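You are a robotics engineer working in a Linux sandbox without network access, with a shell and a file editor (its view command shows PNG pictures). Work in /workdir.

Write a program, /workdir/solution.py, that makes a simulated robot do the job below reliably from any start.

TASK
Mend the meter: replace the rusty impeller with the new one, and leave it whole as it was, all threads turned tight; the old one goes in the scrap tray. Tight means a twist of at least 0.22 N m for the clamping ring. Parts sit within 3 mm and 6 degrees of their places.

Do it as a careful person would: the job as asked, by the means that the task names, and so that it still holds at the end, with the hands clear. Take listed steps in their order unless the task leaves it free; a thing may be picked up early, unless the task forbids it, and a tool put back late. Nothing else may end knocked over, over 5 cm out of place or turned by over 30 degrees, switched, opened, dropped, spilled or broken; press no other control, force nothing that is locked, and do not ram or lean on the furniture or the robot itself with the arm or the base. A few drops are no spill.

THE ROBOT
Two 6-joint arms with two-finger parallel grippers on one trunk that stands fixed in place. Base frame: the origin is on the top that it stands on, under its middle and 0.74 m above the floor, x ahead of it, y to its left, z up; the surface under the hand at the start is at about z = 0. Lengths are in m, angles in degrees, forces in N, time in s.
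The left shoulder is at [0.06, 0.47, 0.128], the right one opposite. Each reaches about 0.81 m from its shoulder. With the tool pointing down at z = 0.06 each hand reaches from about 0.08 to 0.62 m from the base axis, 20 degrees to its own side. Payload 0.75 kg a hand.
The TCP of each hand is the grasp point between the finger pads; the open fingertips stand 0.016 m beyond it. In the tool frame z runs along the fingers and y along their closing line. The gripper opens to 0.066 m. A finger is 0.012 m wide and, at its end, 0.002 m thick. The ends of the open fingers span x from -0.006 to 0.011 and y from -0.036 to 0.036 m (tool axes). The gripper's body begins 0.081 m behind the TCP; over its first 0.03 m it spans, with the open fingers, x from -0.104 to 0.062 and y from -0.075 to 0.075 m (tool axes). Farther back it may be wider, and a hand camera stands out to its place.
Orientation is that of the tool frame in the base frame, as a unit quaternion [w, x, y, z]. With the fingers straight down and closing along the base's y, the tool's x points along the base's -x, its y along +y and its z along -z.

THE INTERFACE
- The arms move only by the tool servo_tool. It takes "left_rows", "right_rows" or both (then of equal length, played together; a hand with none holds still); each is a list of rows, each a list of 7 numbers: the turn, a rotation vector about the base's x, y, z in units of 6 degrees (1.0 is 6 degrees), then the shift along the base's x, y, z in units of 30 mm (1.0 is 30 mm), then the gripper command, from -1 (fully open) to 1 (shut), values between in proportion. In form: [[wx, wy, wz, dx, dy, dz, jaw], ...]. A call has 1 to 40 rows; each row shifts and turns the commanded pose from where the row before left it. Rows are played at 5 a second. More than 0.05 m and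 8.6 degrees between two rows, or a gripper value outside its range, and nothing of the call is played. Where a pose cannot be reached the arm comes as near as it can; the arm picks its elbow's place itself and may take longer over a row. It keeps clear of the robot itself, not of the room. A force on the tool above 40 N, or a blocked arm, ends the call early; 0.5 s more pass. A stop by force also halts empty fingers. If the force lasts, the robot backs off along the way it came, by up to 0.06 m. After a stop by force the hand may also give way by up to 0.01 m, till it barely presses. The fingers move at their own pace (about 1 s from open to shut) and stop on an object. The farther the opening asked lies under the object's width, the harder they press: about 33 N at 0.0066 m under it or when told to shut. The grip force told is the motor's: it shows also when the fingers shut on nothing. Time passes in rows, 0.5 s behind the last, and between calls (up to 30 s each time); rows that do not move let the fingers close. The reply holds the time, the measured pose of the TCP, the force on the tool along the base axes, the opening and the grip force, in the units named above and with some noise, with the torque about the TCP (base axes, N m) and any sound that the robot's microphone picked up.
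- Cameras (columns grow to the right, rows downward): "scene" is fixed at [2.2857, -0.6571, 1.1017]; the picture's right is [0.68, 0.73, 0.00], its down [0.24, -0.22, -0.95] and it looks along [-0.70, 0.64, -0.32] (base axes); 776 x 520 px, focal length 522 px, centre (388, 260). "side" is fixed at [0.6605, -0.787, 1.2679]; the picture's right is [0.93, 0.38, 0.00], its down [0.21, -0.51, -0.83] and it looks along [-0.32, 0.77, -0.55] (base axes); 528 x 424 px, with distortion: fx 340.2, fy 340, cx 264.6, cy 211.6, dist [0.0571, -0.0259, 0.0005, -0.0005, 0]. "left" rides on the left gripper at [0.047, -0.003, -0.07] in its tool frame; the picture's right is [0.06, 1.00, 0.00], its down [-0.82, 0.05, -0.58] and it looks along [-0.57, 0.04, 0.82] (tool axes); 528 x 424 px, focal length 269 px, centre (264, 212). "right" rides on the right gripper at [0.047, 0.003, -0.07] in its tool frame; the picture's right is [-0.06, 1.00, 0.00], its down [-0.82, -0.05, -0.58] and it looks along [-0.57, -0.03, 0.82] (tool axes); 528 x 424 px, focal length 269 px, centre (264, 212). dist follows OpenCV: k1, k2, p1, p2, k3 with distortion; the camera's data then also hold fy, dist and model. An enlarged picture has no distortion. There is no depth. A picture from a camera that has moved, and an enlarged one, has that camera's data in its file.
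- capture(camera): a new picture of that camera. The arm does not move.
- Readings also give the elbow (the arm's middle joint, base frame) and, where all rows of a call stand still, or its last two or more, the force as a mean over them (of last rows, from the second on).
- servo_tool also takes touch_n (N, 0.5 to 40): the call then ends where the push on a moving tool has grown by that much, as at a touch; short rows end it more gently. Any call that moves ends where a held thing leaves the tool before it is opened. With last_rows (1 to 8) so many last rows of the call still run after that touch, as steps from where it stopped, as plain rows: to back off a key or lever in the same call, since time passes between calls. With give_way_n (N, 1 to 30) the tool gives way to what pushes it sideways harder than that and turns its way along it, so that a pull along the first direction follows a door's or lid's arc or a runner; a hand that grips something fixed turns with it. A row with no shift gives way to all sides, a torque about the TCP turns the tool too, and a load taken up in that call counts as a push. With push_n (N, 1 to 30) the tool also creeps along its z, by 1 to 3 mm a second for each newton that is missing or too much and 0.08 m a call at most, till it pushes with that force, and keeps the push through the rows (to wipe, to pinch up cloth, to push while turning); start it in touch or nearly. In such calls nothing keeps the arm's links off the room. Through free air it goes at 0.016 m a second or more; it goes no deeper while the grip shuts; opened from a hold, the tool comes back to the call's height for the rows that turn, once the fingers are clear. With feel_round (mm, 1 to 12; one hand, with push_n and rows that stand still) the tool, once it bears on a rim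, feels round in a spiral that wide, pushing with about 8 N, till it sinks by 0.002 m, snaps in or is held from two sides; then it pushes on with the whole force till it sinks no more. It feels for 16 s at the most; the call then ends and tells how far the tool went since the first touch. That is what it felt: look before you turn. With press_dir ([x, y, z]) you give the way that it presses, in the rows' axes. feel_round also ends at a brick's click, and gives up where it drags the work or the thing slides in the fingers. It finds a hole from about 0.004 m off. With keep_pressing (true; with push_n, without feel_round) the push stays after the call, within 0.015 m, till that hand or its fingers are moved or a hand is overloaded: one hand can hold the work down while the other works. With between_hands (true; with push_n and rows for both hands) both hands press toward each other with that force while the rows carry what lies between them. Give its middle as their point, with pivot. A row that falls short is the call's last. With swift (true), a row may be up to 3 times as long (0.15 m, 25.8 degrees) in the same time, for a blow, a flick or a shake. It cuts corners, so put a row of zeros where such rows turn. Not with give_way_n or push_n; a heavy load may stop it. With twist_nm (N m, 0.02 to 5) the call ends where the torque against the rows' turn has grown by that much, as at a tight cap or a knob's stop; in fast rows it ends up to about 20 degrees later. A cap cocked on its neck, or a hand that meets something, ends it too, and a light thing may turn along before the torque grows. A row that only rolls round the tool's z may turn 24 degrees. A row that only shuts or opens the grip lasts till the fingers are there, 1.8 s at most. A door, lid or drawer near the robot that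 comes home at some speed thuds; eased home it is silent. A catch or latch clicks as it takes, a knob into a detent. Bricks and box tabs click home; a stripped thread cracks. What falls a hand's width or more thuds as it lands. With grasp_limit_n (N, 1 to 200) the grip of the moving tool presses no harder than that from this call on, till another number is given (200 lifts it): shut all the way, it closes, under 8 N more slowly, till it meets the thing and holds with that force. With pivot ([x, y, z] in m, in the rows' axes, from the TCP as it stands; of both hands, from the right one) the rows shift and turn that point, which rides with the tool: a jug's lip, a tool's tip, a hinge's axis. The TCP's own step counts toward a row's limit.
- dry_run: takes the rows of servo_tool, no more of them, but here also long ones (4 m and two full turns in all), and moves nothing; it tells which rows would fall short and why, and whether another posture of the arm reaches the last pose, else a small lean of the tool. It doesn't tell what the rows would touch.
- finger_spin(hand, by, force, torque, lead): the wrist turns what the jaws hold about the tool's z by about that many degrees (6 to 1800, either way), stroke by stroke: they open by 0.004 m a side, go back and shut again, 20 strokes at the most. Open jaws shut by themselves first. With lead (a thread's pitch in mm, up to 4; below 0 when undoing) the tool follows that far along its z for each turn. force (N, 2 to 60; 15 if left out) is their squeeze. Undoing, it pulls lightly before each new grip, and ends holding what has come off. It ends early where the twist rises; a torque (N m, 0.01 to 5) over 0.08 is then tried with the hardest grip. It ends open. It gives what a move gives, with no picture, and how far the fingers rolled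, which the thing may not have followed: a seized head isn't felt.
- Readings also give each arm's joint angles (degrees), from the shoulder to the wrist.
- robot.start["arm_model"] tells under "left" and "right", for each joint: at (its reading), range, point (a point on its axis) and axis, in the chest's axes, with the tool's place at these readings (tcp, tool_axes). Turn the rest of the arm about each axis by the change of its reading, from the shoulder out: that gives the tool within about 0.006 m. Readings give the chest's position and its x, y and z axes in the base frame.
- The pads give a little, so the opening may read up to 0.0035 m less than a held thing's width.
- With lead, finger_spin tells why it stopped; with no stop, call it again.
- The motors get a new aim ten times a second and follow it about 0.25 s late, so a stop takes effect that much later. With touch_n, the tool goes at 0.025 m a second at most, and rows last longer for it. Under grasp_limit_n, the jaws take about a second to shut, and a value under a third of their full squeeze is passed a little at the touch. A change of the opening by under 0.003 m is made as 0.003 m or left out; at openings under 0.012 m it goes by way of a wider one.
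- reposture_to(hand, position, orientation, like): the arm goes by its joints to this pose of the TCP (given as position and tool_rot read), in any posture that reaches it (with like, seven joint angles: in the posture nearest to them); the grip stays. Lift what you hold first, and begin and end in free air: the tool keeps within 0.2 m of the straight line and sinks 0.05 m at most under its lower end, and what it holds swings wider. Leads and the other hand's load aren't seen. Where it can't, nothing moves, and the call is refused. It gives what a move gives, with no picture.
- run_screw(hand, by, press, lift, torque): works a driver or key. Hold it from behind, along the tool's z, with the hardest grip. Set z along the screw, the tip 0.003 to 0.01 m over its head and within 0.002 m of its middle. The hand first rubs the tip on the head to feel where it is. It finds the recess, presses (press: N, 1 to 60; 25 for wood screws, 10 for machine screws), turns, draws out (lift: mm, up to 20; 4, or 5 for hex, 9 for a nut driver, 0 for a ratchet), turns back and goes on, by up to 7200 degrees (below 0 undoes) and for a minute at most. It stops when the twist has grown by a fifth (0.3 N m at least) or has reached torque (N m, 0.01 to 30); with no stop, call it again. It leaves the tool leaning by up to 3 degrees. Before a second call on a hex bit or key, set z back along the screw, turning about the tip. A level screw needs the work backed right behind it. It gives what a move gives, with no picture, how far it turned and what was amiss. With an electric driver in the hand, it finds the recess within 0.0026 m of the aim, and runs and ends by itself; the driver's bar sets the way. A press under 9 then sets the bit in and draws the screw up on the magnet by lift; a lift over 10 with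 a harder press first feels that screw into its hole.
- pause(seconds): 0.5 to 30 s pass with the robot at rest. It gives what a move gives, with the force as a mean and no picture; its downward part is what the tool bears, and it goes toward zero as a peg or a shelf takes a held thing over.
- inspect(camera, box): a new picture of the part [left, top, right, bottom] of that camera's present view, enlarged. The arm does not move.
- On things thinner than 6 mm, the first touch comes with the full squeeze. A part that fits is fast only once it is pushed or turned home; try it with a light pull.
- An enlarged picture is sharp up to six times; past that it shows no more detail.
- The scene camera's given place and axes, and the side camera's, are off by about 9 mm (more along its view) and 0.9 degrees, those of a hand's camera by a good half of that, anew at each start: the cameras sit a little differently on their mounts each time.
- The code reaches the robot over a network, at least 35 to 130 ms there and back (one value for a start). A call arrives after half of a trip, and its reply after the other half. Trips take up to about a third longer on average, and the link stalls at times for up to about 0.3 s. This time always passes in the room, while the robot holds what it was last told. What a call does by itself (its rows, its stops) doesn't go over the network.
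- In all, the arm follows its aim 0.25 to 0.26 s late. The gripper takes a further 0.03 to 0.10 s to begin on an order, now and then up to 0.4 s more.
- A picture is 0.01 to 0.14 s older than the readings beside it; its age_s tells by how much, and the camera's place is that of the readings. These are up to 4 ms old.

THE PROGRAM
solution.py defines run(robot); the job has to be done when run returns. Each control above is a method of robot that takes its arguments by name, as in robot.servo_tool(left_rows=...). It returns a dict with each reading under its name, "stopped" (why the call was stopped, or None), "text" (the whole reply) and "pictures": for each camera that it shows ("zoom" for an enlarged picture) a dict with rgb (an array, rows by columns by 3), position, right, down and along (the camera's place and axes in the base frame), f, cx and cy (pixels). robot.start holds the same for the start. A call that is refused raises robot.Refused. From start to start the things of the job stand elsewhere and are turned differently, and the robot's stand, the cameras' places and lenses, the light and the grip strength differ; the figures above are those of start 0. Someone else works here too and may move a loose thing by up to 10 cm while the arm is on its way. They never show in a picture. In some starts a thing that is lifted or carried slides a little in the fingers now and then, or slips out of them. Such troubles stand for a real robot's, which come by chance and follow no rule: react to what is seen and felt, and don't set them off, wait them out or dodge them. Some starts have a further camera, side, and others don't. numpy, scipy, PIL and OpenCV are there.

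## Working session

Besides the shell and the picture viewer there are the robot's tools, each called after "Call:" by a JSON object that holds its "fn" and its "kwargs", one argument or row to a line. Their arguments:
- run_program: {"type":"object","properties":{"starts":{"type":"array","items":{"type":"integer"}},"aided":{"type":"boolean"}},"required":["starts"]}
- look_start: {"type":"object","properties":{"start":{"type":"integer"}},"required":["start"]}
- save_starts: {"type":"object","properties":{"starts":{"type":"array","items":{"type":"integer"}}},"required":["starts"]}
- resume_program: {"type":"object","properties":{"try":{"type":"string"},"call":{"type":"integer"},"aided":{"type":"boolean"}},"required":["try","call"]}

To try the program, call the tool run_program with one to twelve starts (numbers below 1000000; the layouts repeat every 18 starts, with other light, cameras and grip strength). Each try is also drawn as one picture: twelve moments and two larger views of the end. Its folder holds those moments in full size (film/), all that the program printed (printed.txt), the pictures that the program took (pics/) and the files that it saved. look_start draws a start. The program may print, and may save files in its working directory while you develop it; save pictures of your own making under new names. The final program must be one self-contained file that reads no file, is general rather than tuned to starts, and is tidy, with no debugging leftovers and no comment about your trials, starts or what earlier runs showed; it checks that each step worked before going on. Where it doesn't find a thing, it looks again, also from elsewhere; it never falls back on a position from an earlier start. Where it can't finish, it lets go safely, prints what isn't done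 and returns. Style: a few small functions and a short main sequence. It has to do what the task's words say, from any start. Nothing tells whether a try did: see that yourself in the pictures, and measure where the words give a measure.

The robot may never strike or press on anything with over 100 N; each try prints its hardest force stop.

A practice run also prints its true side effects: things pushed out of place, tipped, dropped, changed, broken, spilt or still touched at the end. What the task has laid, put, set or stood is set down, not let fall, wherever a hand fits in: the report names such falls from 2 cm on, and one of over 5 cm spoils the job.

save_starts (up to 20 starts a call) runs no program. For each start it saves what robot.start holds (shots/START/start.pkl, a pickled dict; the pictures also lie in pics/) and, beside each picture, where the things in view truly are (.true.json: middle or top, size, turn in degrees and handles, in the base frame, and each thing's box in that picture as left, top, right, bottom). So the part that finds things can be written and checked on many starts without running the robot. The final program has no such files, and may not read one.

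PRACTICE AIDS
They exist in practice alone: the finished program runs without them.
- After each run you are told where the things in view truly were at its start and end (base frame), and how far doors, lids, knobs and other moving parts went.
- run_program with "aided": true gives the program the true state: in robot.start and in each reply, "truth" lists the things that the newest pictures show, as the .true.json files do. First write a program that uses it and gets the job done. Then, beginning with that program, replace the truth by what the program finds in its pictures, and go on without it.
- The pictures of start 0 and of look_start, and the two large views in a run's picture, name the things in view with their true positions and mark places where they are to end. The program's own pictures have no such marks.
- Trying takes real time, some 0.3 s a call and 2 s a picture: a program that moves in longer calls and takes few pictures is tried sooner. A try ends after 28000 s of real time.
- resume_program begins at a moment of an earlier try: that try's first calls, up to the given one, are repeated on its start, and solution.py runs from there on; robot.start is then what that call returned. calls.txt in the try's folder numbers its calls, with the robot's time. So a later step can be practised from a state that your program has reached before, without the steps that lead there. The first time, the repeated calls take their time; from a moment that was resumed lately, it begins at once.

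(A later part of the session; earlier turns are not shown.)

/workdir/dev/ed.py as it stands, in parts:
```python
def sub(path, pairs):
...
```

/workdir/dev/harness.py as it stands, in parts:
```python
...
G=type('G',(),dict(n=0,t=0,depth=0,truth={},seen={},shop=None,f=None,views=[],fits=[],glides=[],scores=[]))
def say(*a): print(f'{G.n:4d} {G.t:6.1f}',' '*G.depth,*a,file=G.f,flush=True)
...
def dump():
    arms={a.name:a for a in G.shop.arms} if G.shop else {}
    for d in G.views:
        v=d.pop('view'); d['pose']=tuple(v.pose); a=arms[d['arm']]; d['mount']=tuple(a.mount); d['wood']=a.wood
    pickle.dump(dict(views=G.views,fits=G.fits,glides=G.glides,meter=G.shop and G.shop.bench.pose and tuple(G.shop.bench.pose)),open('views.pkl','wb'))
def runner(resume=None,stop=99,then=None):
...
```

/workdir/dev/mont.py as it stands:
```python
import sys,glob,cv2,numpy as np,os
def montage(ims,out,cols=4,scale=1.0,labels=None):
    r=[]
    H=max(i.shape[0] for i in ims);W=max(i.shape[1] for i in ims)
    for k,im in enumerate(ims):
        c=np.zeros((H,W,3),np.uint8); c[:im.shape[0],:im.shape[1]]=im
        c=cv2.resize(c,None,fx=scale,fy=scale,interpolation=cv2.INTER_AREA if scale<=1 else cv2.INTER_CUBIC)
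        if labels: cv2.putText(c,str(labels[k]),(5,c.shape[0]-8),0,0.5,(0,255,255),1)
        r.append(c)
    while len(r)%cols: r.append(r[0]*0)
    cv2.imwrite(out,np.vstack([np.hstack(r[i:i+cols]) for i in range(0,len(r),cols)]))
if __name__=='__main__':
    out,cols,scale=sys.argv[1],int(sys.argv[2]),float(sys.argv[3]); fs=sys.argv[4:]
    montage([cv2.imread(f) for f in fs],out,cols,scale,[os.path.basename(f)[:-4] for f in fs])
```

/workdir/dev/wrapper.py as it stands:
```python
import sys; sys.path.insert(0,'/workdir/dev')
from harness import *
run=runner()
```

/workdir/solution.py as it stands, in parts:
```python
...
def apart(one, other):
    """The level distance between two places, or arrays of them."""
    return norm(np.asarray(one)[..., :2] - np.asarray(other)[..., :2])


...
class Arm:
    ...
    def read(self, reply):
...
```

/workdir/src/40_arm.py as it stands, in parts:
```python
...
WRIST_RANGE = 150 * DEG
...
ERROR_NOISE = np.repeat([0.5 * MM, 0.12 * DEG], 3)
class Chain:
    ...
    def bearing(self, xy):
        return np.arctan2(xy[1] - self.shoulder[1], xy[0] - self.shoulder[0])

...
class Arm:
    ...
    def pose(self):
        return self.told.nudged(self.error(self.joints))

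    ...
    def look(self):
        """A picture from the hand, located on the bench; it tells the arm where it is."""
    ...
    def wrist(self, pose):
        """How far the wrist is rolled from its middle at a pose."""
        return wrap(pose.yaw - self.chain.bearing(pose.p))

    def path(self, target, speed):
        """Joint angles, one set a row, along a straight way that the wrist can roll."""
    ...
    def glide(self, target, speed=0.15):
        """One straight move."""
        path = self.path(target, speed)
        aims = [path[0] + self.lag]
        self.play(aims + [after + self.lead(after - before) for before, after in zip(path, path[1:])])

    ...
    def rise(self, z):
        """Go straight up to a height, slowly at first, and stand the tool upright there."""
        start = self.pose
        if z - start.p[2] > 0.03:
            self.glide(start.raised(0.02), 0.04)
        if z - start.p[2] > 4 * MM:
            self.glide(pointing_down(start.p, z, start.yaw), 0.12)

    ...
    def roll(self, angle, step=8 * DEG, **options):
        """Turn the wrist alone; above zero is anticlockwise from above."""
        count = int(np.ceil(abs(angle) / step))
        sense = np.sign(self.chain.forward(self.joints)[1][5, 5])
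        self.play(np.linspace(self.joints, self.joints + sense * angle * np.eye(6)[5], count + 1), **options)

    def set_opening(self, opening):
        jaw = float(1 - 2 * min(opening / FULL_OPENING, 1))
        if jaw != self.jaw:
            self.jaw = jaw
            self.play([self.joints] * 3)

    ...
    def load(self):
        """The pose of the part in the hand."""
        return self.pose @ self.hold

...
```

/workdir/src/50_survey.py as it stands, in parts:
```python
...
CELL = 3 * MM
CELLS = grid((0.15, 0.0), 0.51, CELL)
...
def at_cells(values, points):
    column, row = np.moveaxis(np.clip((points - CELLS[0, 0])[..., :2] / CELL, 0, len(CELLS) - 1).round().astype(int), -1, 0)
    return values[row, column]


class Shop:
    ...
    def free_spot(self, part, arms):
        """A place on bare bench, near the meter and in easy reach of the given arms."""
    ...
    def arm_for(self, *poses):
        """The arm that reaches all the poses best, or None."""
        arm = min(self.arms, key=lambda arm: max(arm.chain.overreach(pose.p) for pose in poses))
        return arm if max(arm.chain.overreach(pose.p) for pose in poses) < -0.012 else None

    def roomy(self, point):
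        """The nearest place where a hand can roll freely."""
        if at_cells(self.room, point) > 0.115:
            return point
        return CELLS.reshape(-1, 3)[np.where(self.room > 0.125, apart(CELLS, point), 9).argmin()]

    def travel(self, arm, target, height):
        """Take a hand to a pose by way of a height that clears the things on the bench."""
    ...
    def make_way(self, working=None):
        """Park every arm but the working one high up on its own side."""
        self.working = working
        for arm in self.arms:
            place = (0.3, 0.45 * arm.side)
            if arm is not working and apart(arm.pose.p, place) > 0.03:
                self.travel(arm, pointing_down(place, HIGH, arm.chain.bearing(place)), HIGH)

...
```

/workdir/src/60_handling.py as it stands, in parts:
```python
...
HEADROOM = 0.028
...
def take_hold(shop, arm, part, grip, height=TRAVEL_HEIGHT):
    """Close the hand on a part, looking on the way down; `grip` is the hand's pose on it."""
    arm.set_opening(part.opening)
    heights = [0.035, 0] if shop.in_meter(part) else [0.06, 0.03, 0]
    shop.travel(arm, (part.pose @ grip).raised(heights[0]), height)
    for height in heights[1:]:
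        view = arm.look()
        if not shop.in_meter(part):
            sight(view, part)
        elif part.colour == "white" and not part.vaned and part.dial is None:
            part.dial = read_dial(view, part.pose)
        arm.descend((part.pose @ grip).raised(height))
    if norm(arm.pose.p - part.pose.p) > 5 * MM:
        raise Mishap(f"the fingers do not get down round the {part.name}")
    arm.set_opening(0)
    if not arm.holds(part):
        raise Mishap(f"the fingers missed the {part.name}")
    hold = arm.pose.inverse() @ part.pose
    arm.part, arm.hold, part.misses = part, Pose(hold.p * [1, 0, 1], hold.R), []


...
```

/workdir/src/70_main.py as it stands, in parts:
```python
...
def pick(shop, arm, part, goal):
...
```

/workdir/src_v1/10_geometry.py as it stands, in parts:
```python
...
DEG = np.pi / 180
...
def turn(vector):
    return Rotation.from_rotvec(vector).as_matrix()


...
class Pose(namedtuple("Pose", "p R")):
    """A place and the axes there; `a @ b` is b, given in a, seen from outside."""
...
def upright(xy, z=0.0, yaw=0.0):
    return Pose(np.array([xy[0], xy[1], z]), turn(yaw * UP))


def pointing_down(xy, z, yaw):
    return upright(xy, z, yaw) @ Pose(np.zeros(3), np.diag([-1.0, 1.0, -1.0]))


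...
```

```bash
cd /workdir && cat dev/ed.py dev/sm.py && awk 'length>120{print FNR": "$0}' solution.py && python3 - <<'E'
import ast,re,collections
s=open('solution.py').read(); t=ast.parse(s)
names=set()
for n in ast.walk(t):
    if isinstance(n,(ast.FunctionDef,ast.ClassDef)): names.add(n.name)
    if isinstance(n,ast.Name) and isinstance(n.ctx,ast.Store): names.add(n.id)
    if isinstance(n,ast.Attribute) and isinstance(n.ctx,ast.Store): names.add(n.attr)
    if isinstance(n,ast.arg): names.add(n.arg)
print([n for n in names if len(re.findall(r'\b'+n+r'\b',s))<2])
for f in ast.walk(t):
    if isinstance(f,ast.FunctionDef):
        used={n.id for n in ast.walk(f) if isinstance(n,ast.Name) and isinstance(n.ctx,ast.Load)}
        st={n.id for n in ast.walk(f) if isinstance(n,ast.Name) and isinstance(n.ctx,ast.Store)}|{a.arg for a in f.args.args}
        u=st-used-{'_','self'}
        if u: print(f.name,u)
E
sed -n 454,520p runs/035_start115/log.txt | cut -c1-200 | grep -v glide
```

```text
def sub(path, pairs):
    path='/workdir/src/'+path; s=open(path).read()
    for a,b in pairs:
        if isinstance(a,tuple):
            i=s.index(a[0]); j=s.index(a[1],i) if a[1] else len(s); s=s[:i]+b+s[j:]
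        else:
            assert s.count(a)==1,(path,a,s.count(a)); s=s.replace(a,b)
    open(path,'w').write(s)
import sys,re,glob,os,numpy as np
for d in sorted(sum([glob.glob(f'/workdir/runs/{a}*') for a in sys.argv[1:]],[])):
    L=open(d+'/log.txt').read().split('\n'); print('==',os.path.basename(d),L[-2:][0].split('END')[-1]); step=''; tw=[]; slides=0; insettle=False; fz=0
    for i,l in enumerate(L):
        w=l.split()
        if len(w)>3 and w[2] in('lay_aside','scrap','refit'): step=' '.join(w[2:4])
        m=re.search(r'F\[ *(\S+) +(\S+) +(\S+) *\] T(\S+)',l)
        if m:
            if 'roll' in l and step=='refit ring': tw.append(float(m[4]))
            if step!='refit hood': fz=max(fz,abs(float(m[3])))
        if ' settle ' in l: insettle=True
        elif insettle and re.search('let_go|screw_on|snap_on|XX',l): insettle=False
        elif insettle and ' push ' in l: print('   slide',step,l[:4])
        show=re.search(r'XX|\*\*|NOFIT|Error|Traceback',l) or ('!!' in l and not re.search('heard (snap|pop)|torque grew',l))
        m=re.search(r' FIT .*? \[([^]]*)\] step \[([^]]*)\]',l)
        if m:
            s=np.array(m[2].split(),float); sc=max(map(float,m[1].split()))
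            if np.linalg.norm(s[:3]*[1,1,.6 if "plate" in l else 1])>(4 if len(m[1].split())>2 else 9) or np.linalg.norm(s[3:5])>3 or sc<.36: show=True
        if show: print('  ',step,'|',re.sub(' +',' ',l)[:170])
    print('   twist',tw and (float(np.median(tw[:3])),tw[-1]),'maxFz',fz,'unlocated',sum('UNLOC' in l for l in L))
616:         self.model = np.linalg.solve(terms.T @ terms + np.eye(len(self.model)), terms.T @ (errors / ERROR_NOISE).ravel())
818:     column, row = np.moveaxis(np.clip((points - CELLS[0, 0])[..., :2] / CELL, 0, len(CELLS) - 1).round().astype(int), -1, 0)
859:         scores = np.minimum(filled, 0.45 + 0.1 * filled) - cv2.filter2D(2 * colour + stuff / 2, -1, around / around.sum())
881:         way = np.min([at_cells(self.room, CELLS + share * (meter.p - CELLS)) for share in np.linspace(0, 0.8, 9)], axis=0)
929:             for place, yaw in (self.roomy(start.p), start.yaw), (self.roomy(target.p), target.yaw), (target.p, target.yaw):
['__matmul__']
 339  477.0     !! stopped in row 4 (right hand): the held thing left the tool; the commanded pose is now the measured one | heard None
 339  477.0     XX Mishap stopped in row 4 (right hand): the held thing left the tool
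 339  477.0   PRINT Trying again: stopped in row 4 (right hand): the held thing left the tool
 339  477.0   recover ring
 340  479.6      set_opening r 0.066 p[ 360.3 -185.9  132.7] wr21 F[-1.8 -0.5  0.2] T-0.05 w65.7
 341  480.4    lies_in_meter right ring
 341  480.4    sweep right 0.2
 347  490.2       roll r -1.047 p[ 357.6 -186.8  200.2] wr91 F[ 6.3  5.3 -0.2] T0.08 w65.7
 349  492.5       roll r -1.047 p[ 356.8 -186.8  199.8] wr31 F[5.1 3.  0.1] T0.09 w65.7
 351  494.8       roll r -1.047 p[ 355.  -188.2  200.3] wr-29 F[-1.7 -3.8 -4.1] T0.08 w65.7
 353  497.2       roll r -1.047 p[ 355.1 -187.9  204.6] wr-89 F[-3.4 -4.5 -1.9] T0.08 w65.7
 355  499.6       roll r -1.047 p[ 353.7 -185.6  204.5] wr-149 F[-6.8 -6.8 -4.1] T0.1 w65.7
 356  499.6    choose_sighting ring
 356  499.6   pick right ring ([247.3  -3.   77. ] y90 t0.0)
 356  499.6    make_way right
 356  499.6    take_hold right ring ([0. 0. 0.] y-150 t0.0)
 356  499.6       set_opening r 0.066 p[ 353.7 -185.6  204.5] wr-149 F[-6.8 -6.8 -4.1] T0.1 w65.7
 359  507.5       look 359 [0.4 0.5 0.3 0.  0.  0. ] 
 359  507.5     FIT ring pic 359 [0.46] step [-0.1  1.4  0.   0.   0.   0. ] 
 364  512.7       look 364 [-0.1  0.1 -0.1  0.   0.   0. ] 
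 364  512.7     FIT ring pic 364 [0.44] step [-0.1 -0.2  0.   0.   0.   0. ] 
 369  519.8       set_opening r 0 p[ 368.4 -229.7   18.5] wr27 F[4.  2.7 7.2] T0.02 w56.6
 371  522.4   put right ring ([247.3  -3.   77. ] y90 t0.0)
 371  522.4    lower right ([247.3  -3.   80. ] y8 t0.0)
 374  528.2       ** TILTED ring [0.245, -0.001, 0.118] 179
 374  528.2       look 374 [-0.2 -0.7 -0.1  0.1 -0.   0. ] 
 374  528.2     FIT ring pic 374 [0.29 0.36] step [ 1.5  1.4 -3.  -6.4  8.   0. ] err [ 2.  -3.  -3.1] tilt 10.9/179 yaw -141/140.0
 378  533.6       ** TILTED ring [0.244, 0.0, 0.102] 170
 378  533.6       look 378 [-0.2  0.2  0.2 -0.  -0.   0. ] 
 378  533.6     FIT ring pic 378 [0.35 0.37] step [ 0.5  0.7  0.5 -6.7  8.7  0.1] err [ 2.9 -1.9 -2.4] tilt 0.6/170 yaw -142/139.0
 384  541.8       push r 3 p[246.6  -4.8  84.6] wr149 F[-0.9 -6.   3.2] T0.09 w56.6
 384  541.8     settle right ([247.3  -3.   80. ] y8 t0.0)
 385  541.8        ** TILTED ring [0.245, 0.0, 0.075] 178
 385  541.8        look 385 [ 0.1 -0.4  0.1  0.   0.  -0. ] 
 385  541.8      FIT ring pic 385 [0.39 0.43] step [-0.5 -0.1 -3.  -8.1 10.5  0.1] err [ 2.4 -2.8 -6.2] tilt 1.6/178 yaw -142/139.0
 385  541.8    screw_on right ring
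 386  551.2      !! stopped in row 17 (right hand): the torque grew by the amount asked; the commanded pose is now the measured one | heard None
 386  551.2       roll r -5.224 0.08727 twist_nm p[252.1 -10.   88.5] wr73 F[0.5 3.6 1.4] T-0.11 w56.6
 387  552.2       roll r -0.02618 p[251.6 -10.5  88.3] wr73 F[-1.3 -1.6  2.5] T0.11 w56.6
 388  553.0       roll r -0.02618 p[251.7 -10.4  88.4] wr71 F[0.9 0.6 2.4] T0.23 w56.6
```

```bash
cd /workdir && cp -r src dev/src_042 && cd dev && python3 - <<'E'
from ed import sub
sub('40_arm.py',[("""        self.model = np.linalg.solve(terms.T @ terms + np.eye(len(self.model)), terms.T @ (errors / ERROR_NOISE).ravel())
""","""        normal = terms.T @ terms + np.eye(len(self.model))
        self.model = np.linalg.solve(normal, terms.T @ (errors / ERROR_NOISE).ravel())
""")])
sub('50_survey.py',[("""    column, row = np.moveaxis(np.clip((points - CELLS[0, 0])[..., :2] / CELL, 0, len(CELLS) - 1).round().astype(int), -1, 0)
    return values[row, column]
""","""    index = np.clip((points - CELLS[0, 0]) / CELL, 0, len(CELLS) - 1).round().astype(int)
    return values[index[..., 1], index[..., 0]]
"""),
("""        scores = np.minimum(filled, 0.45 + 0.1 * filled) - cv2.filter2D(2 * colour + stuff / 2, -1, around / around.sum())
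""","""        crowded = cv2.filter2D(2 * colour + stuff / 2, -1, around / around.sum())
        scores = np.minimum(filled, 0.45 + 0.1 * filled) - crowded
"""),
("""        way = np.min([at_cells(self.room, CELLS + share * (meter.p - CELLS)) for share in np.linspace(0, 0.8, 9)], axis=0)
        spare = [self.room - 0.11, way - 0.08, apart(CELLS, meter.p) - 0.12,
""","""        way = [at_cells(self.room, CELLS + share * (meter.p - CELLS)) for share in np.linspace(0, 0.8, 9)]
        spare = [self.room - 0.11, np.min(way, axis=0) - 0.08, apart(CELLS, meter.p) - 0.12,
"""),
("""            for place, yaw in (self.roomy(start.p), start.yaw), (self.roomy(target.p), target.yaw), (target.p, target.yaw):
""","""            places = self.roomy(start.p), self.roomy(target.p), target.p
            for place, yaw in zip(places, (start.yaw, target.yaw, target.yaw)):
""")])
sub('60_handling.py',[("""        elif part.colour == "white" and not part.vaned and part.dial is None:""","""        elif part.name == "register" and part.dial is None:""")])
E
cd .. && python3 dev/build.py && cp dev/wrapper.py solution.py
```

```text
(no output)
```

Call:
{"fn": "run_program", "kwargs": {
  "starts": [115,156,157,158,159,160,161,162,163,164,165,166],
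  "aided": true
}}

```text
start 115: the program ran to its end; ended at 760 s after 482 calls; force stops 0; side effects: none; picture: runs/043_start115/film.png
truly, at the start (base frame, m): new impeller middle [0.141, -0.071, 0.025], turned 142.0 degrees; meter register middle [0.245, 0.0, 0.087], turned 90.0 degrees; meter hood middle [0.245, 0.0, 0.077], turned 90.0 degrees; scrap top [0.02, 0.14, 0.004], turned 90.0 degrees; scrap tray middle [0.02, 0.14, 0.015], turned 90.0 degrees
truly, at the end (base frame, m): new impeller middle [0.245, 0.001, 0.053], turned 142.0 degrees; meter register middle [0.246, 0.001, 0.087], turned 91.0 degrees; meter hood middle [0.245, 0.0, 0.077], turned 91.0 degrees; rusty impeller middle [0.03, 0.141, 0.029], turned 90.0 degrees; scrap top [0.02, 0.14, 0.004], turned 90.0 degrees
Trying again: the new impeller is not where it was
The meter is mended.

start 156: the program ran to its end; ended at 364 s after 249 calls; force stops 0; side effects: none; picture: runs/043_start156/film.png
truly, at the start (base frame, m): new impeller middle [0.126, -0.04, 0.025], turned 89.0 degrees; meter register middle [0.18, -0.244, 0.087], turned -45.0 degrees; meter hood middle [0.18, -0.244, 0.077], turned -45.0 degrees; scrap top [0.438, -0.184, 0.004], turned -45.0 degrees; scrap tray middle [0.438, -0.184, 0.015], turned -45.0 degrees
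truly, at the end (base frame, m): new impeller middle [0.126, -0.04, 0.025], turned 89.0 degrees; sealing plate middle [0.18, -0.244, 0.07], turned -45.0 degrees; meter register middle [0.014, -0.309, 0.013], turned -48.0 degrees; clamping ring middle [0.18, -0.244, 0.066], turned -45.0 degrees; meter hood middle [0.241, -0.107, 0.027], turned -45.0 degrees; scrap top [0.438, -0.184, 0.004], turned -45.0 degrees; scrap tray middle [0.438, -0.184, 0.015], turned -45.0 degrees
Trying again: stopped in row 7 (right hand): the held thing left the tool
Trying again: the register has been turned
Trying again: the fingers do not get down round the register
Trying again: the register has been turned
Trying again: the register has been turned
Trying again: the register has been turned
Trying again: the register has been turned
Trying again: the register has been turned
Stopped: the register could not be moved. Not done: lay_aside register, lay_aside ring, lay_aside plate, scrap rusty impeller, refit new impeller, refit plate, refit ring, refit register, refit hood

start 157: the program ran to its end; ended at 685 s after 449 calls; force stops 0; side effects: none; picture: runs/043_start157/film.png
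truly, at the start (base frame, m): new impeller middle [0.31, 0.193, 0.025], turned -112.0 degrees; meter register middle [0.18, 0.244, 0.087], turned -135.0 degrees; meter hood middle [0.18, 0.244, 0.077], turned -135.0 degrees; scrap top [0.24, -0.014, 0.004], turned -135.0 degrees
truly, at the end (base frame, m): new impeller middle [0.181, 0.243, 0.053], turned -113.0 degrees; meter register middle [0.18, 0.244, 0.087], turned -134.0 degrees; meter hood middle [0.18, 0.244, 0.077], turned -135.0 degrees; rusty impeller middle [0.242, -0.014, 0.029], turned -135.0 degrees; scrap top [0.24, -0.014, 0.004], turned -135.0 degrees
The meter is mended.

start 158: the program ran to its end; ended at 706 s after 433 calls; force stops 0; side effects: none; picture: runs/043_start158/film.png
truly, at the start (base frame, m): new impeller middle [0.136, -0.109, 0.025], turned -7.0 degrees; meter register middle [0.11, -0.244, 0.087], turned -45.0 degrees; meter hood middle [0.11, -0.244, 0.077], turned -45.0 degrees; scrap top [0.368, -0.184, 0.004], turned -45.0 degrees; scrap tray middle [0.368, -0.184, 0.015], turned -45.0 degrees
truly, at the end (base frame, m): new impeller middle [0.109, -0.244, 0.053], turned -6.0 degrees; meter register middle [0.109, -0.244, 0.087], turned -46.0 degrees; meter hood middle [0.11, -0.244, 0.077], turned -44.0 degrees; rusty impeller middle [0.367, -0.183, 0.029], turned -44.0 degrees; scrap top [0.368, -0.184, 0.004], turned -45.0 degrees; scrap tray middle [0.368, -0.184, 0.015], turned -45.0 degrees
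The meter is mended.

start 159: the program ran to its end; ended at 760 s after 459 calls; force stops 0; side effects: none; picture: runs/043_start159/film.png
truly, at the start (base frame, m): new impeller middle [0.095, 0.03, 0.025], turned -147.0 degrees; meter register middle [0.245, 0.0, 0.087], turned 90.0 degrees; meter hood middle [0.245, 0.0, 0.077], turned 90.0 degrees; scrap top [0.02, 0.14, 0.004], turned 90.0 degrees; scrap tray middle [0.02, 0.14, 0.015], turned 90.0 degrees
truly, at the end (base frame, m): new impeller middle [0.246, -0.001, 0.053], turned -147.0 degrees; meter register middle [0.245, 0.0, 0.087], turned 91.0 degrees; meter hood middle [0.245, 0.0, 0.077], turned 90.0 degrees; rusty impeller middle [0.013, 0.141, 0.029], turned 88.0 degrees; scrap top [0.02, 0.14, 0.004], turned 90.0 degrees
The meter is mended.

start 160: the program ran to its end; ended at 717 s after 453 calls; force stops 0; side effects: none; picture: runs/043_start160/film.png
truly, at the start (base frame, m): new impeller middle [0.039, -0.191, 0.025], turned 97.0 degrees; meter register middle [0.245, 0.0, 0.087], turned 90.0 degrees; meter hood middle [0.245, 0.0, 0.077], turned 90.0 degrees; scrap top [0.02, 0.14, 0.004], turned 90.0 degrees; scrap tray middle [0.02, 0.14, 0.015], turned 90.0 degrees
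truly, at the end (base frame, m): meter register middle [0.245, -0.001, 0.087], turned 88.0 degrees; meter hood middle [0.245, 0.0, 0.077], turned 89.0 degrees; rusty impeller middle [0.01, 0.145, 0.029], turned 89.0 degrees; scrap top [0.02, 0.14, 0.004], turned 90.0 degrees
The meter is mended.

start 161: the program ran to its end; ended at 711 s after 445 calls; force stops 0; side effects: none; picture: runs/043_start161/film.png
truly, at the start (base frame, m): new impeller middle [0.255, 0.152, 0.025], turned 21.0 degrees; meter register middle [0.11, 0.244, 0.087], turned -135.0 degrees; meter hood middle [0.11, 0.244, 0.077], turned -135.0 degrees; scrap top [0.17, -0.014, 0.004], turned -135.0 degrees
truly, at the end (base frame, m): new impeller middle [0.111, 0.244, 0.053], turned 22.0 degrees; meter register middle [0.11, 0.244, 0.087], turned -133.0 degrees; meter hood middle [0.11, 0.244, 0.077], turned -135.0 degrees; rusty impeller middle [0.165, -0.016, 0.029], turned -135.0 degrees; scrap top [0.17, -0.014, 0.004], turned -135.0 degrees
The meter is mended.

start 162: the program ran to its end; ended at 711 s after 453 calls; force stops 0; side effects: none; picture: runs/043_start162/film.png
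truly, at the start (base frame, m): new impeller middle [0.141, -0.167, 0.025], turned 99.0 degrees; meter register middle [0.245, 0.0, 0.087], turned 90.0 degrees; meter hood middle [0.245, 0.0, 0.077], turned 90.0 degrees; scrap tray middle [0.02, 0.14, 0.015], turned 90.0 degrees
truly, at the end (base frame, m): new impeller middle [0.244, 0.0, 0.053], turned 99.0 degrees; meter register middle [0.245, 0.001, 0.087], turned 91.0 degrees; meter hood middle [0.245, 0.0, 0.077], turned 90.0 degrees; rusty impeller middle [0.012, 0.139, 0.029], turned 90.0 degrees; scrap top [0.02, 0.14, 0.004], turned 90.0 degrees
The meter is mended.

start 163: the program ran to its end; ended at 763 s after 485 calls; force stops 0; side effects: none; picture: runs/043_start163/film.png
truly, at the start (base frame, m): new impeller middle [0.129, -0.061, 0.025], turned -60.0 degrees; meter register middle [0.245, 0.0, 0.087], turned 90.0 degrees; meter hood middle [0.245, 0.0, 0.077], turned 90.0 degrees; scrap top [0.02, 0.14, 0.004], turned 90.0 degrees; scrap tray middle [0.02, 0.14, 0.015], turned 90.0 degrees
truly, at the end (base frame, m): meter register middle [0.245, 0.001, 0.087], turned 90.0 degrees; meter hood middle [0.245, 0.0, 0.077], turned 93.0 degrees; rusty impeller middle [0.014, 0.139, 0.029], turned 79.0 degrees; scrap top [0.02, 0.14, 0.004], turned 90.0 degrees
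Trying again: the ring does not go into its seat
The meter is mended.

start 164: the program ran to its end; ended at 722 s after 452 calls; force stops 0; side effects: none; picture: runs/043_start164/film.png
truly, at the start (base frame, m): new impeller middle [0.15, -0.16, 0.025], turned 50.0 degrees; meter register middle [0.244, 0.032, 0.087], turned 135.0 degrees; meter hood middle [0.244, 0.032, 0.077], turned 135.0 degrees; scrap top [0.151, -0.028, 0.004], turned 135.0 degrees; scrap tray middle [0.151, -0.028, 0.015], turned 135.0 degrees
truly, at the end (base frame, m): new impeller middle [0.245, 0.033, 0.053], turned 50.0 degrees; meter register middle [0.244, 0.032, 0.087], turned 134.0 degrees; meter hood middle [0.244, 0.032, 0.077], turned 134.0 degrees; rusty impeller middle [0.152, -0.024, 0.029], turned 135.0 degrees; scrap top [0.151, -0.028, 0.004], turned 135.0 degrees
The meter is mended.

start 165: the program ran to its end; ended at 731 s after 463 calls; force stops 0; side effects: none; picture: runs/043_start165/film.png
truly, at the start (base frame, m): new impeller middle [0.149, -0.082, 0.025], turned 137.0 degrees; meter register middle [0.245, 0.0, 0.087], turned 90.0 degrees; meter hood middle [0.245, 0.0, 0.077], turned 90.0 degrees; scrap top [0.02, 0.14, 0.004], turned 90.0 degrees; scrap tray middle [0.02, 0.14, 0.015], turned 90.0 degrees
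truly, at the end (base frame, m): new impeller middle [0.244, 0.001, 0.053], turned 135.0 degrees; meter register middle [0.245, 0.0, 0.087], turned 92.0 degrees; meter hood middle [0.245, 0.0, 0.077], turned 91.0 degrees; rusty impeller middle [0.013, 0.141, 0.029], turned 90.0 degrees; scrap top [0.02, 0.14, 0.004], turned 90.0 degrees
Trying again: the fingers do not get down round the hood
The meter is mended.

start 166: the program ran to its end; ended at 698 s after 457 calls; force stops 0; side effects: none; picture: runs/043_start166/film.png
truly, at the start (base frame, m): new impeller middle [0.123, -0.055, 0.025], turned 176.0 degrees; meter register middle [0.245, 0.0, 0.087], turned 90.0 degrees; meter hood middle [0.245, 0.0, 0.077], turned 90.0 degrees; scrap top [0.02, 0.14, 0.004], turned 90.0 degrees; scrap tray middle [0.02, 0.14, 0.015], turned 90.0 degrees
truly, at the end (base frame, m): new impeller middle [0.245, 0.001, 0.053], turned 177.0 degrees; meter register middle [0.245, 0.0, 0.087], turned 89.0 degrees; meter hood middle [0.245, 0.0, 0.077], turned 89.0 degrees; rusty impeller middle [0.015, 0.144, 0.029], turned 90.0 degrees; scrap top [0.02, 0.14, 0.004], turned 90.0 degrees
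The meter is mended.
```

```bash
cd /workdir && python3 dev/sm.py 043_start156 043_start163 043_start165 | cut -c1-200; grep -n -B8 -A6 -m1 "!!.*left the tool" runs/043_start156/log.txt | cut -c1-190
```

```text
== 043_start156  cpu 28 rss 478
   lay_aside register |  76 109.6 !! stopped in row 7 (right hand): the held thing left the tool; the commanded pose is now the measured one | heard None
   lay_aside register |  76 109.6 XX Mishap stopped in row 7 (right hand): the held thing left the tool
   lay_aside register |  83 120.2 ** TILTED register [0.014, -0.309, 0.013] 180
   lay_aside register |  97 140.2 XX Mishap the register has been turned
   lay_aside register |  124 180.5 XX Mishap the fingers do not get down round the register
   lay_aside register |  151 216.5 XX Mishap the register has been turned
   lay_aside register |  173 249.4 XX Mishap the register has been turned
   lay_aside register |  195 283.1 XX Mishap the register has been turned
   lay_aside register |  222 320.3 XX Mishap the register has been turned
   lay_aside register |  244 352.7 XX Mishap the register has been turned
   lay_aside register |  244 352.7 XX Trouble the register could not be moved
   twist [] maxFz 9.6 unlocated 0
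== 043_start163  cpu 110 rss 356
   slide refit ring  325
   slide refit ring  328
   slide refit ring  331
   slide refit ring  334
   slide refit ring  337
   refit ring |  337 517.1 XX Mishap the ring does not go into its seat
   twist (0.13, 0.87) maxFz 11.0 unlocated 0
== 043_start165  cpu 95 rss 350
   lay_aside hood |  49 75.1 XX Mishap the fingers do not get down round the hood
   twist (0.18, 0.8) maxFz 11.7 unlocated 0
83-  70  101.2       glide r miss [-0.2  0.4  0.1  0.2  0.1  0.3] p[ 177.4 -239.4  105.6] wr42 F[ 2.  -0.1  3.5] T0.06 w66.0
84-  71  102.2       glide r miss [ 0.1  0.1  0.3  0.4 -0.3 -0.1] p[ 177.7 -239.7  100.6] wr42 F[0.3 0.1 4.1] T0.05 w66.0
85-  72  103.2       glide r miss [ 0.2 -0.  -0.4  0.  -0.2 -0.2] p[ 177.8 -239.9   94.6] wr42 F[-0.2  2.1  3.7] T-0.13 w66.0
86-  73  105.2       set_opening r 0 p[ 177.7 -240.2   94. ] wr42 F[-2.3 -3.1  4.1] T-0.02 w46.4
87-  74  106.4      glide r miss [ 0.2 -0.2 -1.6  0.1  0.   0.1] p[ 177.9 -240.4  112.4] wr42 F[ 1.1 -0.3 -6.2] T0.06 w46.4
88-  75  107.2      glide r miss [-1.4 -1.3  0.5 -0.3 -0.1  0.1] p[ 176.3 -241.5  133.5] wr42 F[ 1.1 -2.  -5.4] T0.08 w46.4
89-  75  107.2   put right register ([ -12. -219.   21.] y135 t0.0)
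90-  75  107.2    lower right ([ -12. -219.   21.] y135 t0.0)
91:  76  109.6      !! stopped in row 7 (right hand): the held thing left the tool; the commanded pose is now the measured one | heard None
92-  76  109.6      XX Mishap stopped in row 7 (right hand): the held thing left the tool
93-  76  109.6   PRINT Trying again: stopped in row 7 (right hand): the held thing left the tool
94-  76  109.6   recover register
95-  77  111.4      set_opening r 0.066 p[  11.5 -222.   135.7] wr4 F[-1.4  0.1  0.5] T-0.05 w66.0
96-  78  112.2      glide r miss [ 0.2 -0.9 -2.1 -0.3 -0.1  0.2] p[  11.7 -222.8  147.9] wr4 F[-0.4 -0.5 -5.4] T-0.08 w66.0
97-  78  112.2    lies_in_meter right register
```

```bash
cd /workdir && ls runs/043_start156/pics/*.png | sed -n 20,40p | tr '\n' ' '; python3 - <<'E'
import cv2,glob,sys
sys.path.insert(0,'dev')
from mont import montage
fs=sorted(glob.glob('runs/043_start156/pics/*_right.png'))
ims=[cv2.imread(f) for f in fs[20:22]]
s=cv2.imread('start0/pics/000_side.png'); ims.append(cv2.resize(s[60:272,130:394],None,fx=2,fy=2,interpolation=cv2.INTER_CUBIC))
f=sorted(glob.glob('runs/035_start115/pics/*_right.png')); 
ims+= [cv2.imread(x) for x in f[-14:-11]]
montage(ims,'my/t.png',3,1.0)
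E
```

```text
runs/043_start156/pics/064_right.png runs/043_start156/pics/066_right.png runs/043_start156/pics/077_right.png runs/043_start156/pics/083_right.png runs/043_start156/pics/102_right.png runs/043_start156/pics/104_right.png runs/043_start156/pics/106_right.png runs/043_start156/pics/109_right.png runs/043_start156/pics/111_right.png runs/043_start156/pics/113_right.png runs/043_start156/pics/118_right.png runs/043_start156/pics/128_right.png runs/043_start156/pics/130_right.png runs/043_start156/pics/132_right.png runs/043_start156/pics/134_right.png runs/043_start156/pics/137_right.png runs/043_start156/pics/139_right.png runs/043_start156/pics/144_right.png runs/043_start156/pics/148_right.png runs/043_start156/pics/159_right.png runs/043_start156/pics/161_right.png 
```

View /workdir/my/t.png

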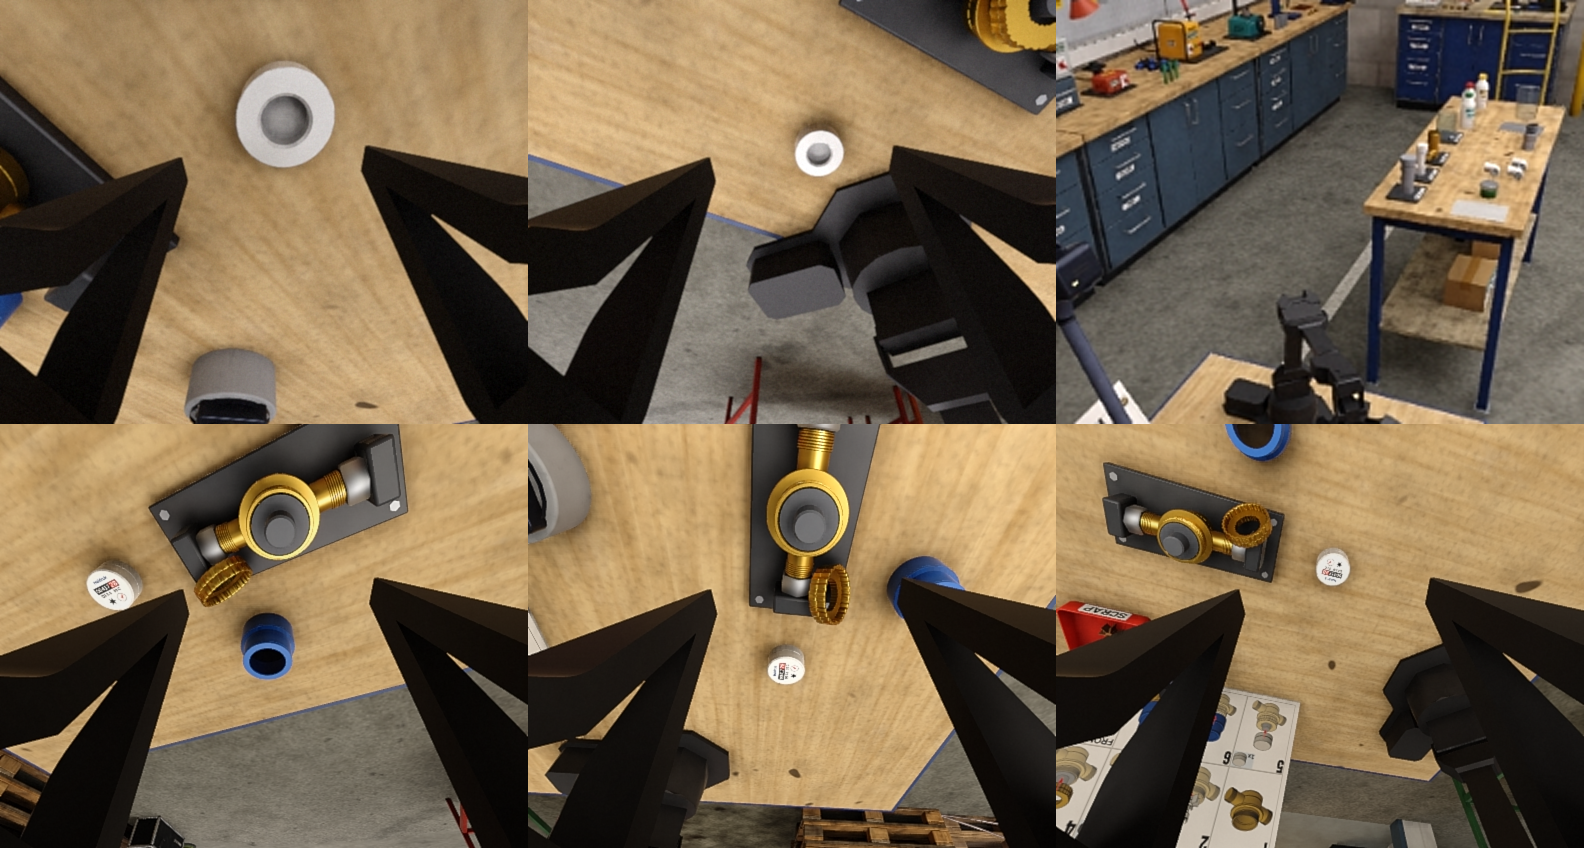

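```bash
cd /workdir && cat dev/data.py dev/fv2.py; ls dev; python3 - <<'E'
import json,glob
f=sorted(glob.glob('shots/*/pics/*.true.json'))[0]; print(f); d=json.load(open(f)); print(d if len(str(d))<1500 else str(d)[:1500])
E
nproc; free -g | head -2; df -h /workdir | tail -1
```

```text
import sys; sys.path.insert(0,'/workdir/dev')
from core import *
import pickle, time, glob, json, os
from mont import montage
np.set_printoptions(precision=4, suppress=True, linewidth=200)
U=np.repeat([1000,57.3],3)
HEIGHT={'hood':.054,'register':.026,'ring':.016,'plate':.028,'new impeller':.05,'rusty impeller':.05}
PARTS={p.name:p for p in make_parts()}
class Run:
    def __init__(s,run):
        s.dir=f'/workdir/runs/{run}'; s.name=run; s.d=pickle.load(open(s.dir+'/views.pkl','rb')); s.views={v['n']:v for v in s.d['views']}; s.fits=s.d['fits']
        s.files=sorted([f for f in glob.glob(s.dir+'/pics/*.png') if not os.path.basename(f).startswith('000')],key=lambda f:int(os.path.basename(f).split('_')[0]))
        s.file=dict(zip(list(s.views)[::-1],s.files[::-1]))
    def view(s,n):
        d=s.views[n]; rgb=cv2.imread(s.file[n])[...,::-1].copy()
        v=View(dict(rgb=rgb,f=d['f'],cx=d['centre'][0]+.5,cy=d['centre'][1]+.5,right=[1,0,0],down=[0,1,0],along=[0,0,1],position=[0,0,0]),Pose(*d['pose']))
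        m=Pose(*d['mount']); balance(v,d['wood']); v.clear=1-finger_shadow(v,m,d['opening']); v.tool=v.pose@m.inverse(); v.things=d['truth']; v.n=n; v.d=d
        return v
def true_pose(p,t): return upright(t['centre'],t['centre'][2]-HEIGHT[p.name]/2+p.grip,t['yaw']*DEG)
def draw(v,p,pose,r=None,size=300,dots=True):
    c=v.pixels(pose.place([0,0,-p.grip/2])); r=r or 1.5*v.f*.034/norm(pose.p-v.pose.p); k=size/2/r
    im=cv2.warpAffine(v.rgb[...,::-1]*(.6+.4*v.clear[...,None]),np.array([[k,0,size/2-k*c[0]],[0,k,size/2-k*c[1]]]),(size,size),flags=cv2.INTER_CUBIC).clip(0,255).astype(np.uint8)
    P=p.edges[:,0]; P=P[p.shows(P,pose.inverse().place(v.pose.p))]
    for q in (v.pixels(pose.place(P))-c)*k+size/2 if dots else []: cv2.circle(im,(int(q[0]*16),int(q[1]*16)),14,(0,255,0),-1,cv2.LINE_AA,4)
    return im
from data import *
R=Run(sys.argv[1]); ims=[]
for n in map(int,sys.argv[2:]):
    v=R.view(n); fs=[f for f in R.fits if f['n']==n and f['result']]
    if fs:
        f=fs[-1]; r=Pose(*f['result']); im=draw(v,PARTS[f['part']],r,size=500,r=1.25*v.f*.034/norm(r.p-v.pose.p))
    else: im=cv2.resize(v.rgb[:,52:476,::-1],(500,500))
    cv2.putText(im,str(n),(4,14),0,.5,(255,255,255),1); ims.append(im)
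while len(ims)%3: ims.append(ims[0]*0)
cv2.imwrite('/workdir/my/t.png',np.vstack([np.hstack(ims[i:i+3]) for i in range(0,len(ims),3)]))
__pycache__
an1.py
an2.py
bench.py
build.py
core.py
data.py
ed.py
ev.py
exp.py
fv.py
fv2.py
harness.py
lab.py
lib0.py
mont.py
patchck.py
pf1.py
pf2.py
plot.py
replay.py
ringz.py
sfm.py
sm.py
sol_042.py
src_042
st1.py
sv1.py
sv2.py
t.py
t1.py
wrapper.py
shots/0/pics/000_left.true.json
{'time_s': 0.0, 'things': [{'name': 'new impeller', 'centre': [0.141, -0.167, 0.025], 'size': [0.035, 0.036, 0.05], 'yaw': 99.0, 'tilt': 0, 'foot_top_z': [0.0, 0.05]}, {'name': 'meter register', 'centre': [0.245, 0.0, 0.087], 'size': [0.048, 0.048, 0.026], 'yaw': 90.0, 'tilt': 0, 'foot_top_z': [0.074, 0.1], 'box': [12, 0, 30, 2]}, {'name': 'meter hood', 'centre': [0.245, 0.0, 0.077], 'size': [0.065, 0.065, 0.054], 'yaw': 90.0, 'tilt': 0, 'foot_top_z': [0.05, 0.104], 'box': [0, 0, 105, 28]}, {'name': 'scrap', 'top': [0.02, 0.14, 0.004], 'size': [0.124, 0.104], 'yaw': 90.0}, {'name': 'scrap tray', 'centre': [0.02, 0.14, 0.015], 'size': [0.13, 0.11, 0.03], 'yaw': 90.0, 'tilt': 0, 'foot_top_z': [0.0, 0.03]}]}
2
               total        used        free      shared  buff/cache   available
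Mem:               3           0           3           0           0           3
/dev/vda        252G   30G   52G  37% /
```

```bash
cd /workdir && cat > dev/drops.py <<'E'
"""practice only: drop each part on purpose and take pictures of it"""
from harness import *
import harness
def lean_to(arm,phi,speed=0.15):
    p=arm.pose; arm.glide(pointing_down(p.p,p.p[2],p.yaw)@Pose(np.zeros(3),turn([0,phi,0])),speed)
def looks(shop,arm,place,z):
    arm.picture,keep=None,None; del arm.picture
    way = 1 if arm.wrist(arm.pose) < 0 else -1
    shop.travel(arm, pointing_down(place, z, arm.chain.bearing(place) - way * WRIST_RANGE), z)
    views=[arm.look()]
    for _ in range(5):
        arm.roll(way*60*DEG); views.append(arm.look())
    return [v.n for v in views]
OUT=[]
def drop(shop,part):
    rng=np.random.default_rng(int(abs(shop.bench.pose.p[0])*1e7)%100000+len(OUT))
    arm=shop.arm_for(upright(part.pose.p,part.entry+HEADROOM))
    try:
        goal=shop.free_spot(part,[arm])
        core.pick(shop,arm,part,goal)
        share=rng.uniform(.75,1) if part.name in('hood','register','ring') else rng.uniform(.3,1)
        p=arm.pose; xy=p.p+share*(goal.p-p.p)
        z=max(p.p[2],0.13)
        shop.travel(arm,pointing_down(xy,z,arm.chain.bearing(xy)+np.sign(arm.wrist(p))*90*DEG),z)
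        lean_to(arm,rng.choice([-1,1])*rng.uniform(25,50)*DEG)
        arm.set_opening(0.066); arm.part=None; part.turns=0
        arm.rise(0.2)
        G.seen.pop(part.name,None)
        far=looks(shop,arm,shop.roomy(arm.pose.p),0.2); t=G.seen.get(part.name); close=None
        if t:
            c=np.array(t['centre']); part.pose=upright(c,part.grip)
            a=shop.arm_for(upright(c,0.15))
            if a and c[2]>0:
                shop.make_way(a); close=looks(shop,a,shop.roomy(c+rng.normal(size=3)*.005),0.15); t=G.seen.get(part.name)
        say('DROP',part.name,t)
        OUT.append(dict(part=part.name,far=far,close=close,truth=t,others={q.name:tuple(q.pose) for q in shop.parts if q.pose and q is not part},tray=tuple(shop.tray),at=xy,room=shop.room))
        pickle.dump(OUT,open('drops.pkl','wb'))
    except Trouble as e:
        say('SKIP',part.name,e); arm.set_opening(0.066); arm.part=None; arm.rise(0.2)
def dropper():
    core.plan=lambda shop:[(drop,p) for p in shop.parts]
    return runner()
E
cat > solution.py <<'E'
import sys; sys.path.insert(0,'/workdir/dev')
from drops import *
run=dropper()
E
```

```text
(no output)
```

Call:
{"fn": "run_program", "kwargs": {
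  "starts": [400,401],
  "aided": true
}}

```text
start 400: the program ran to its end; ended at 502 s after 319 calls; force stops 0; side effects: wm register on the floor; wm hood on the floor; wm worn was dropped, not set down; picture: runs/044_start400/film.png
truly, at the start (base frame, m): new impeller middle [0.123, -0.055, 0.025], turned 176.0 degrees; meter register middle [0.245, 0.0, 0.087], turned 90.0 degrees; meter hood middle [0.245, 0.0, 0.077], turned 90.0 degrees; scrap top [0.02, 0.14, 0.004], turned 90.0 degrees; scrap tray middle [0.02, 0.14, 0.015], turned 90.0 degrees
truly, at the end (base frame, m): new impeller middle [0.5, 0.028, 0.014], turned -57.0 degrees; sealing plate middle [0.308, 0.091, 0.021], turned -41.0 degrees; meter register middle [-0.317, -0.498, -0.716], turned 3.0 degrees; clamping ring middle [0.324, 0.008, 0.014], turned 29.0 degrees; meter hood middle [0.415, -0.621, -0.708], turned -161.0 degrees; rusty impeller middle [0.178, 0.002, 0.014], turned -162.0 degrees; scrap top [0.02, 0.14, 0.004], turned 90.0 degrees
The meter is mended.

start 401: the program ran to its end; ended at 570 s after 366 calls; force stops 0; side effects: none; picture: runs/044_start401/film.png
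truly, at the start (base frame, m): new impeller middle [0.067, -0.067, 0.025], turned 90.0 degrees; meter register middle [0.173, -0.103, 0.087], turned 45.0 degrees; meter hood middle [0.173, -0.103, 0.077], turned 45.0 degrees
truly, at the end (base frame, m): new impeller middle [-0.089, -0.069, 0.013], turned 1.0 degrees; sealing plate middle [0.358, -0.074, 0.017], turned 50.0 degrees; meter register middle [0.211, -0.181, 0.013], turned 91.0 degrees; clamping ring middle [0.359, -0.18, 0.008], turned 84.0 degrees; meter hood middle [0.244, 0.214, 0.032], turned 39.0 degrees; rusty impeller middle [0.171, 0.101, 0.014], turned 115.0 degrees; scrap top [0.113, 0.155, 0.004], turned 45.0 degrees
The meter is mended.
```

```bash
cd /workdir; grep -h "DROP\|SKIP\|XX\|Error" runs/044_*/log.txt | sed "s/'name': '[a-z ]*', //; s/'size': [^]]*\], //; s/, 'box.*//" | cut -c1-170
```

```text
  73  113.8  DROP hood {'centre': [0.415, -0.621, -0.708], 'yaw': -161.0, 'tilt': 100, 'foot_top_z': [-0.747, -0.668]}
 102  155.8  DROP register {'centre': [-0.317, -0.498, -0.716], 'yaw': 3.0, 'tilt': 90, 'foot_top_z': [-0.745, -0.687]}
 186  309.4  DROP ring {'centre': [0.324, 0.008, 0.014], 'yaw': 29.0, 'tilt': 168, 'foot_top_z': [-0.002, 0.03]}
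 229  369.9  DROP plate {'centre': [0.308, 0.091, 0.021], 'yaw': -41.0, 'tilt': 90, 'foot_top_z': [-0.004, 0.047]}
 273  430.9  DROP rusty impeller {'centre': [0.178, 0.002, 0.014], 'yaw': -162.0, 'tilt': 107, 'foot_top_z': [-0.017, 0.045]}
 315  491.3  DROP new impeller {'centre': [0.5, 0.028, 0.014], 'yaw': -57.0, 'tilt': 107, 'foot_top_z': [-0.01, 0.038]}
  82  133.7  DROP hood {'centre': [0.244, 0.214, 0.032], 'yaw': 39.0, 'tilt': 100, 'foot_top_z': [-0.017, 0.082]}
 129  198.2  DROP register {'centre': [0.211, -0.181, 0.013], 'yaw': 91.0, 'tilt': 180, 'foot_top_z': [0.0, 0.026]}
 213  351.3  DROP ring {'centre': [0.359, -0.18, 0.008], 'yaw': 84.0, 'tilt': 0, 'foot_top_z': [0.0, 0.016]}
 257  411.1  DROP plate {'centre': [0.358, -0.074, 0.017], 'yaw': 50.0, 'tilt': 122, 'foot_top_z': [-0.016, 0.049]}
 305  485.2  DROP rusty impeller {'centre': [0.171, 0.101, 0.014], 'yaw': 115.0, 'tilt': 107, 'foot_top_z': [-0.01, 0.038]}
 361  560.2  DROP new impeller {'centre': [-0.089, -0.069, 0.013], 'yaw': 1.0, 'tilt': 107, 'foot_top_z': [-0.017, 0.042]}
```

```bash
cd /workdir && sed -i 's/rng.uniform(25,50)\*DEG/rng.uniform(8,30 if part.name in("hood","register") else 45)*DEG/' dev/drops.py
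```

```text
(no output)
```

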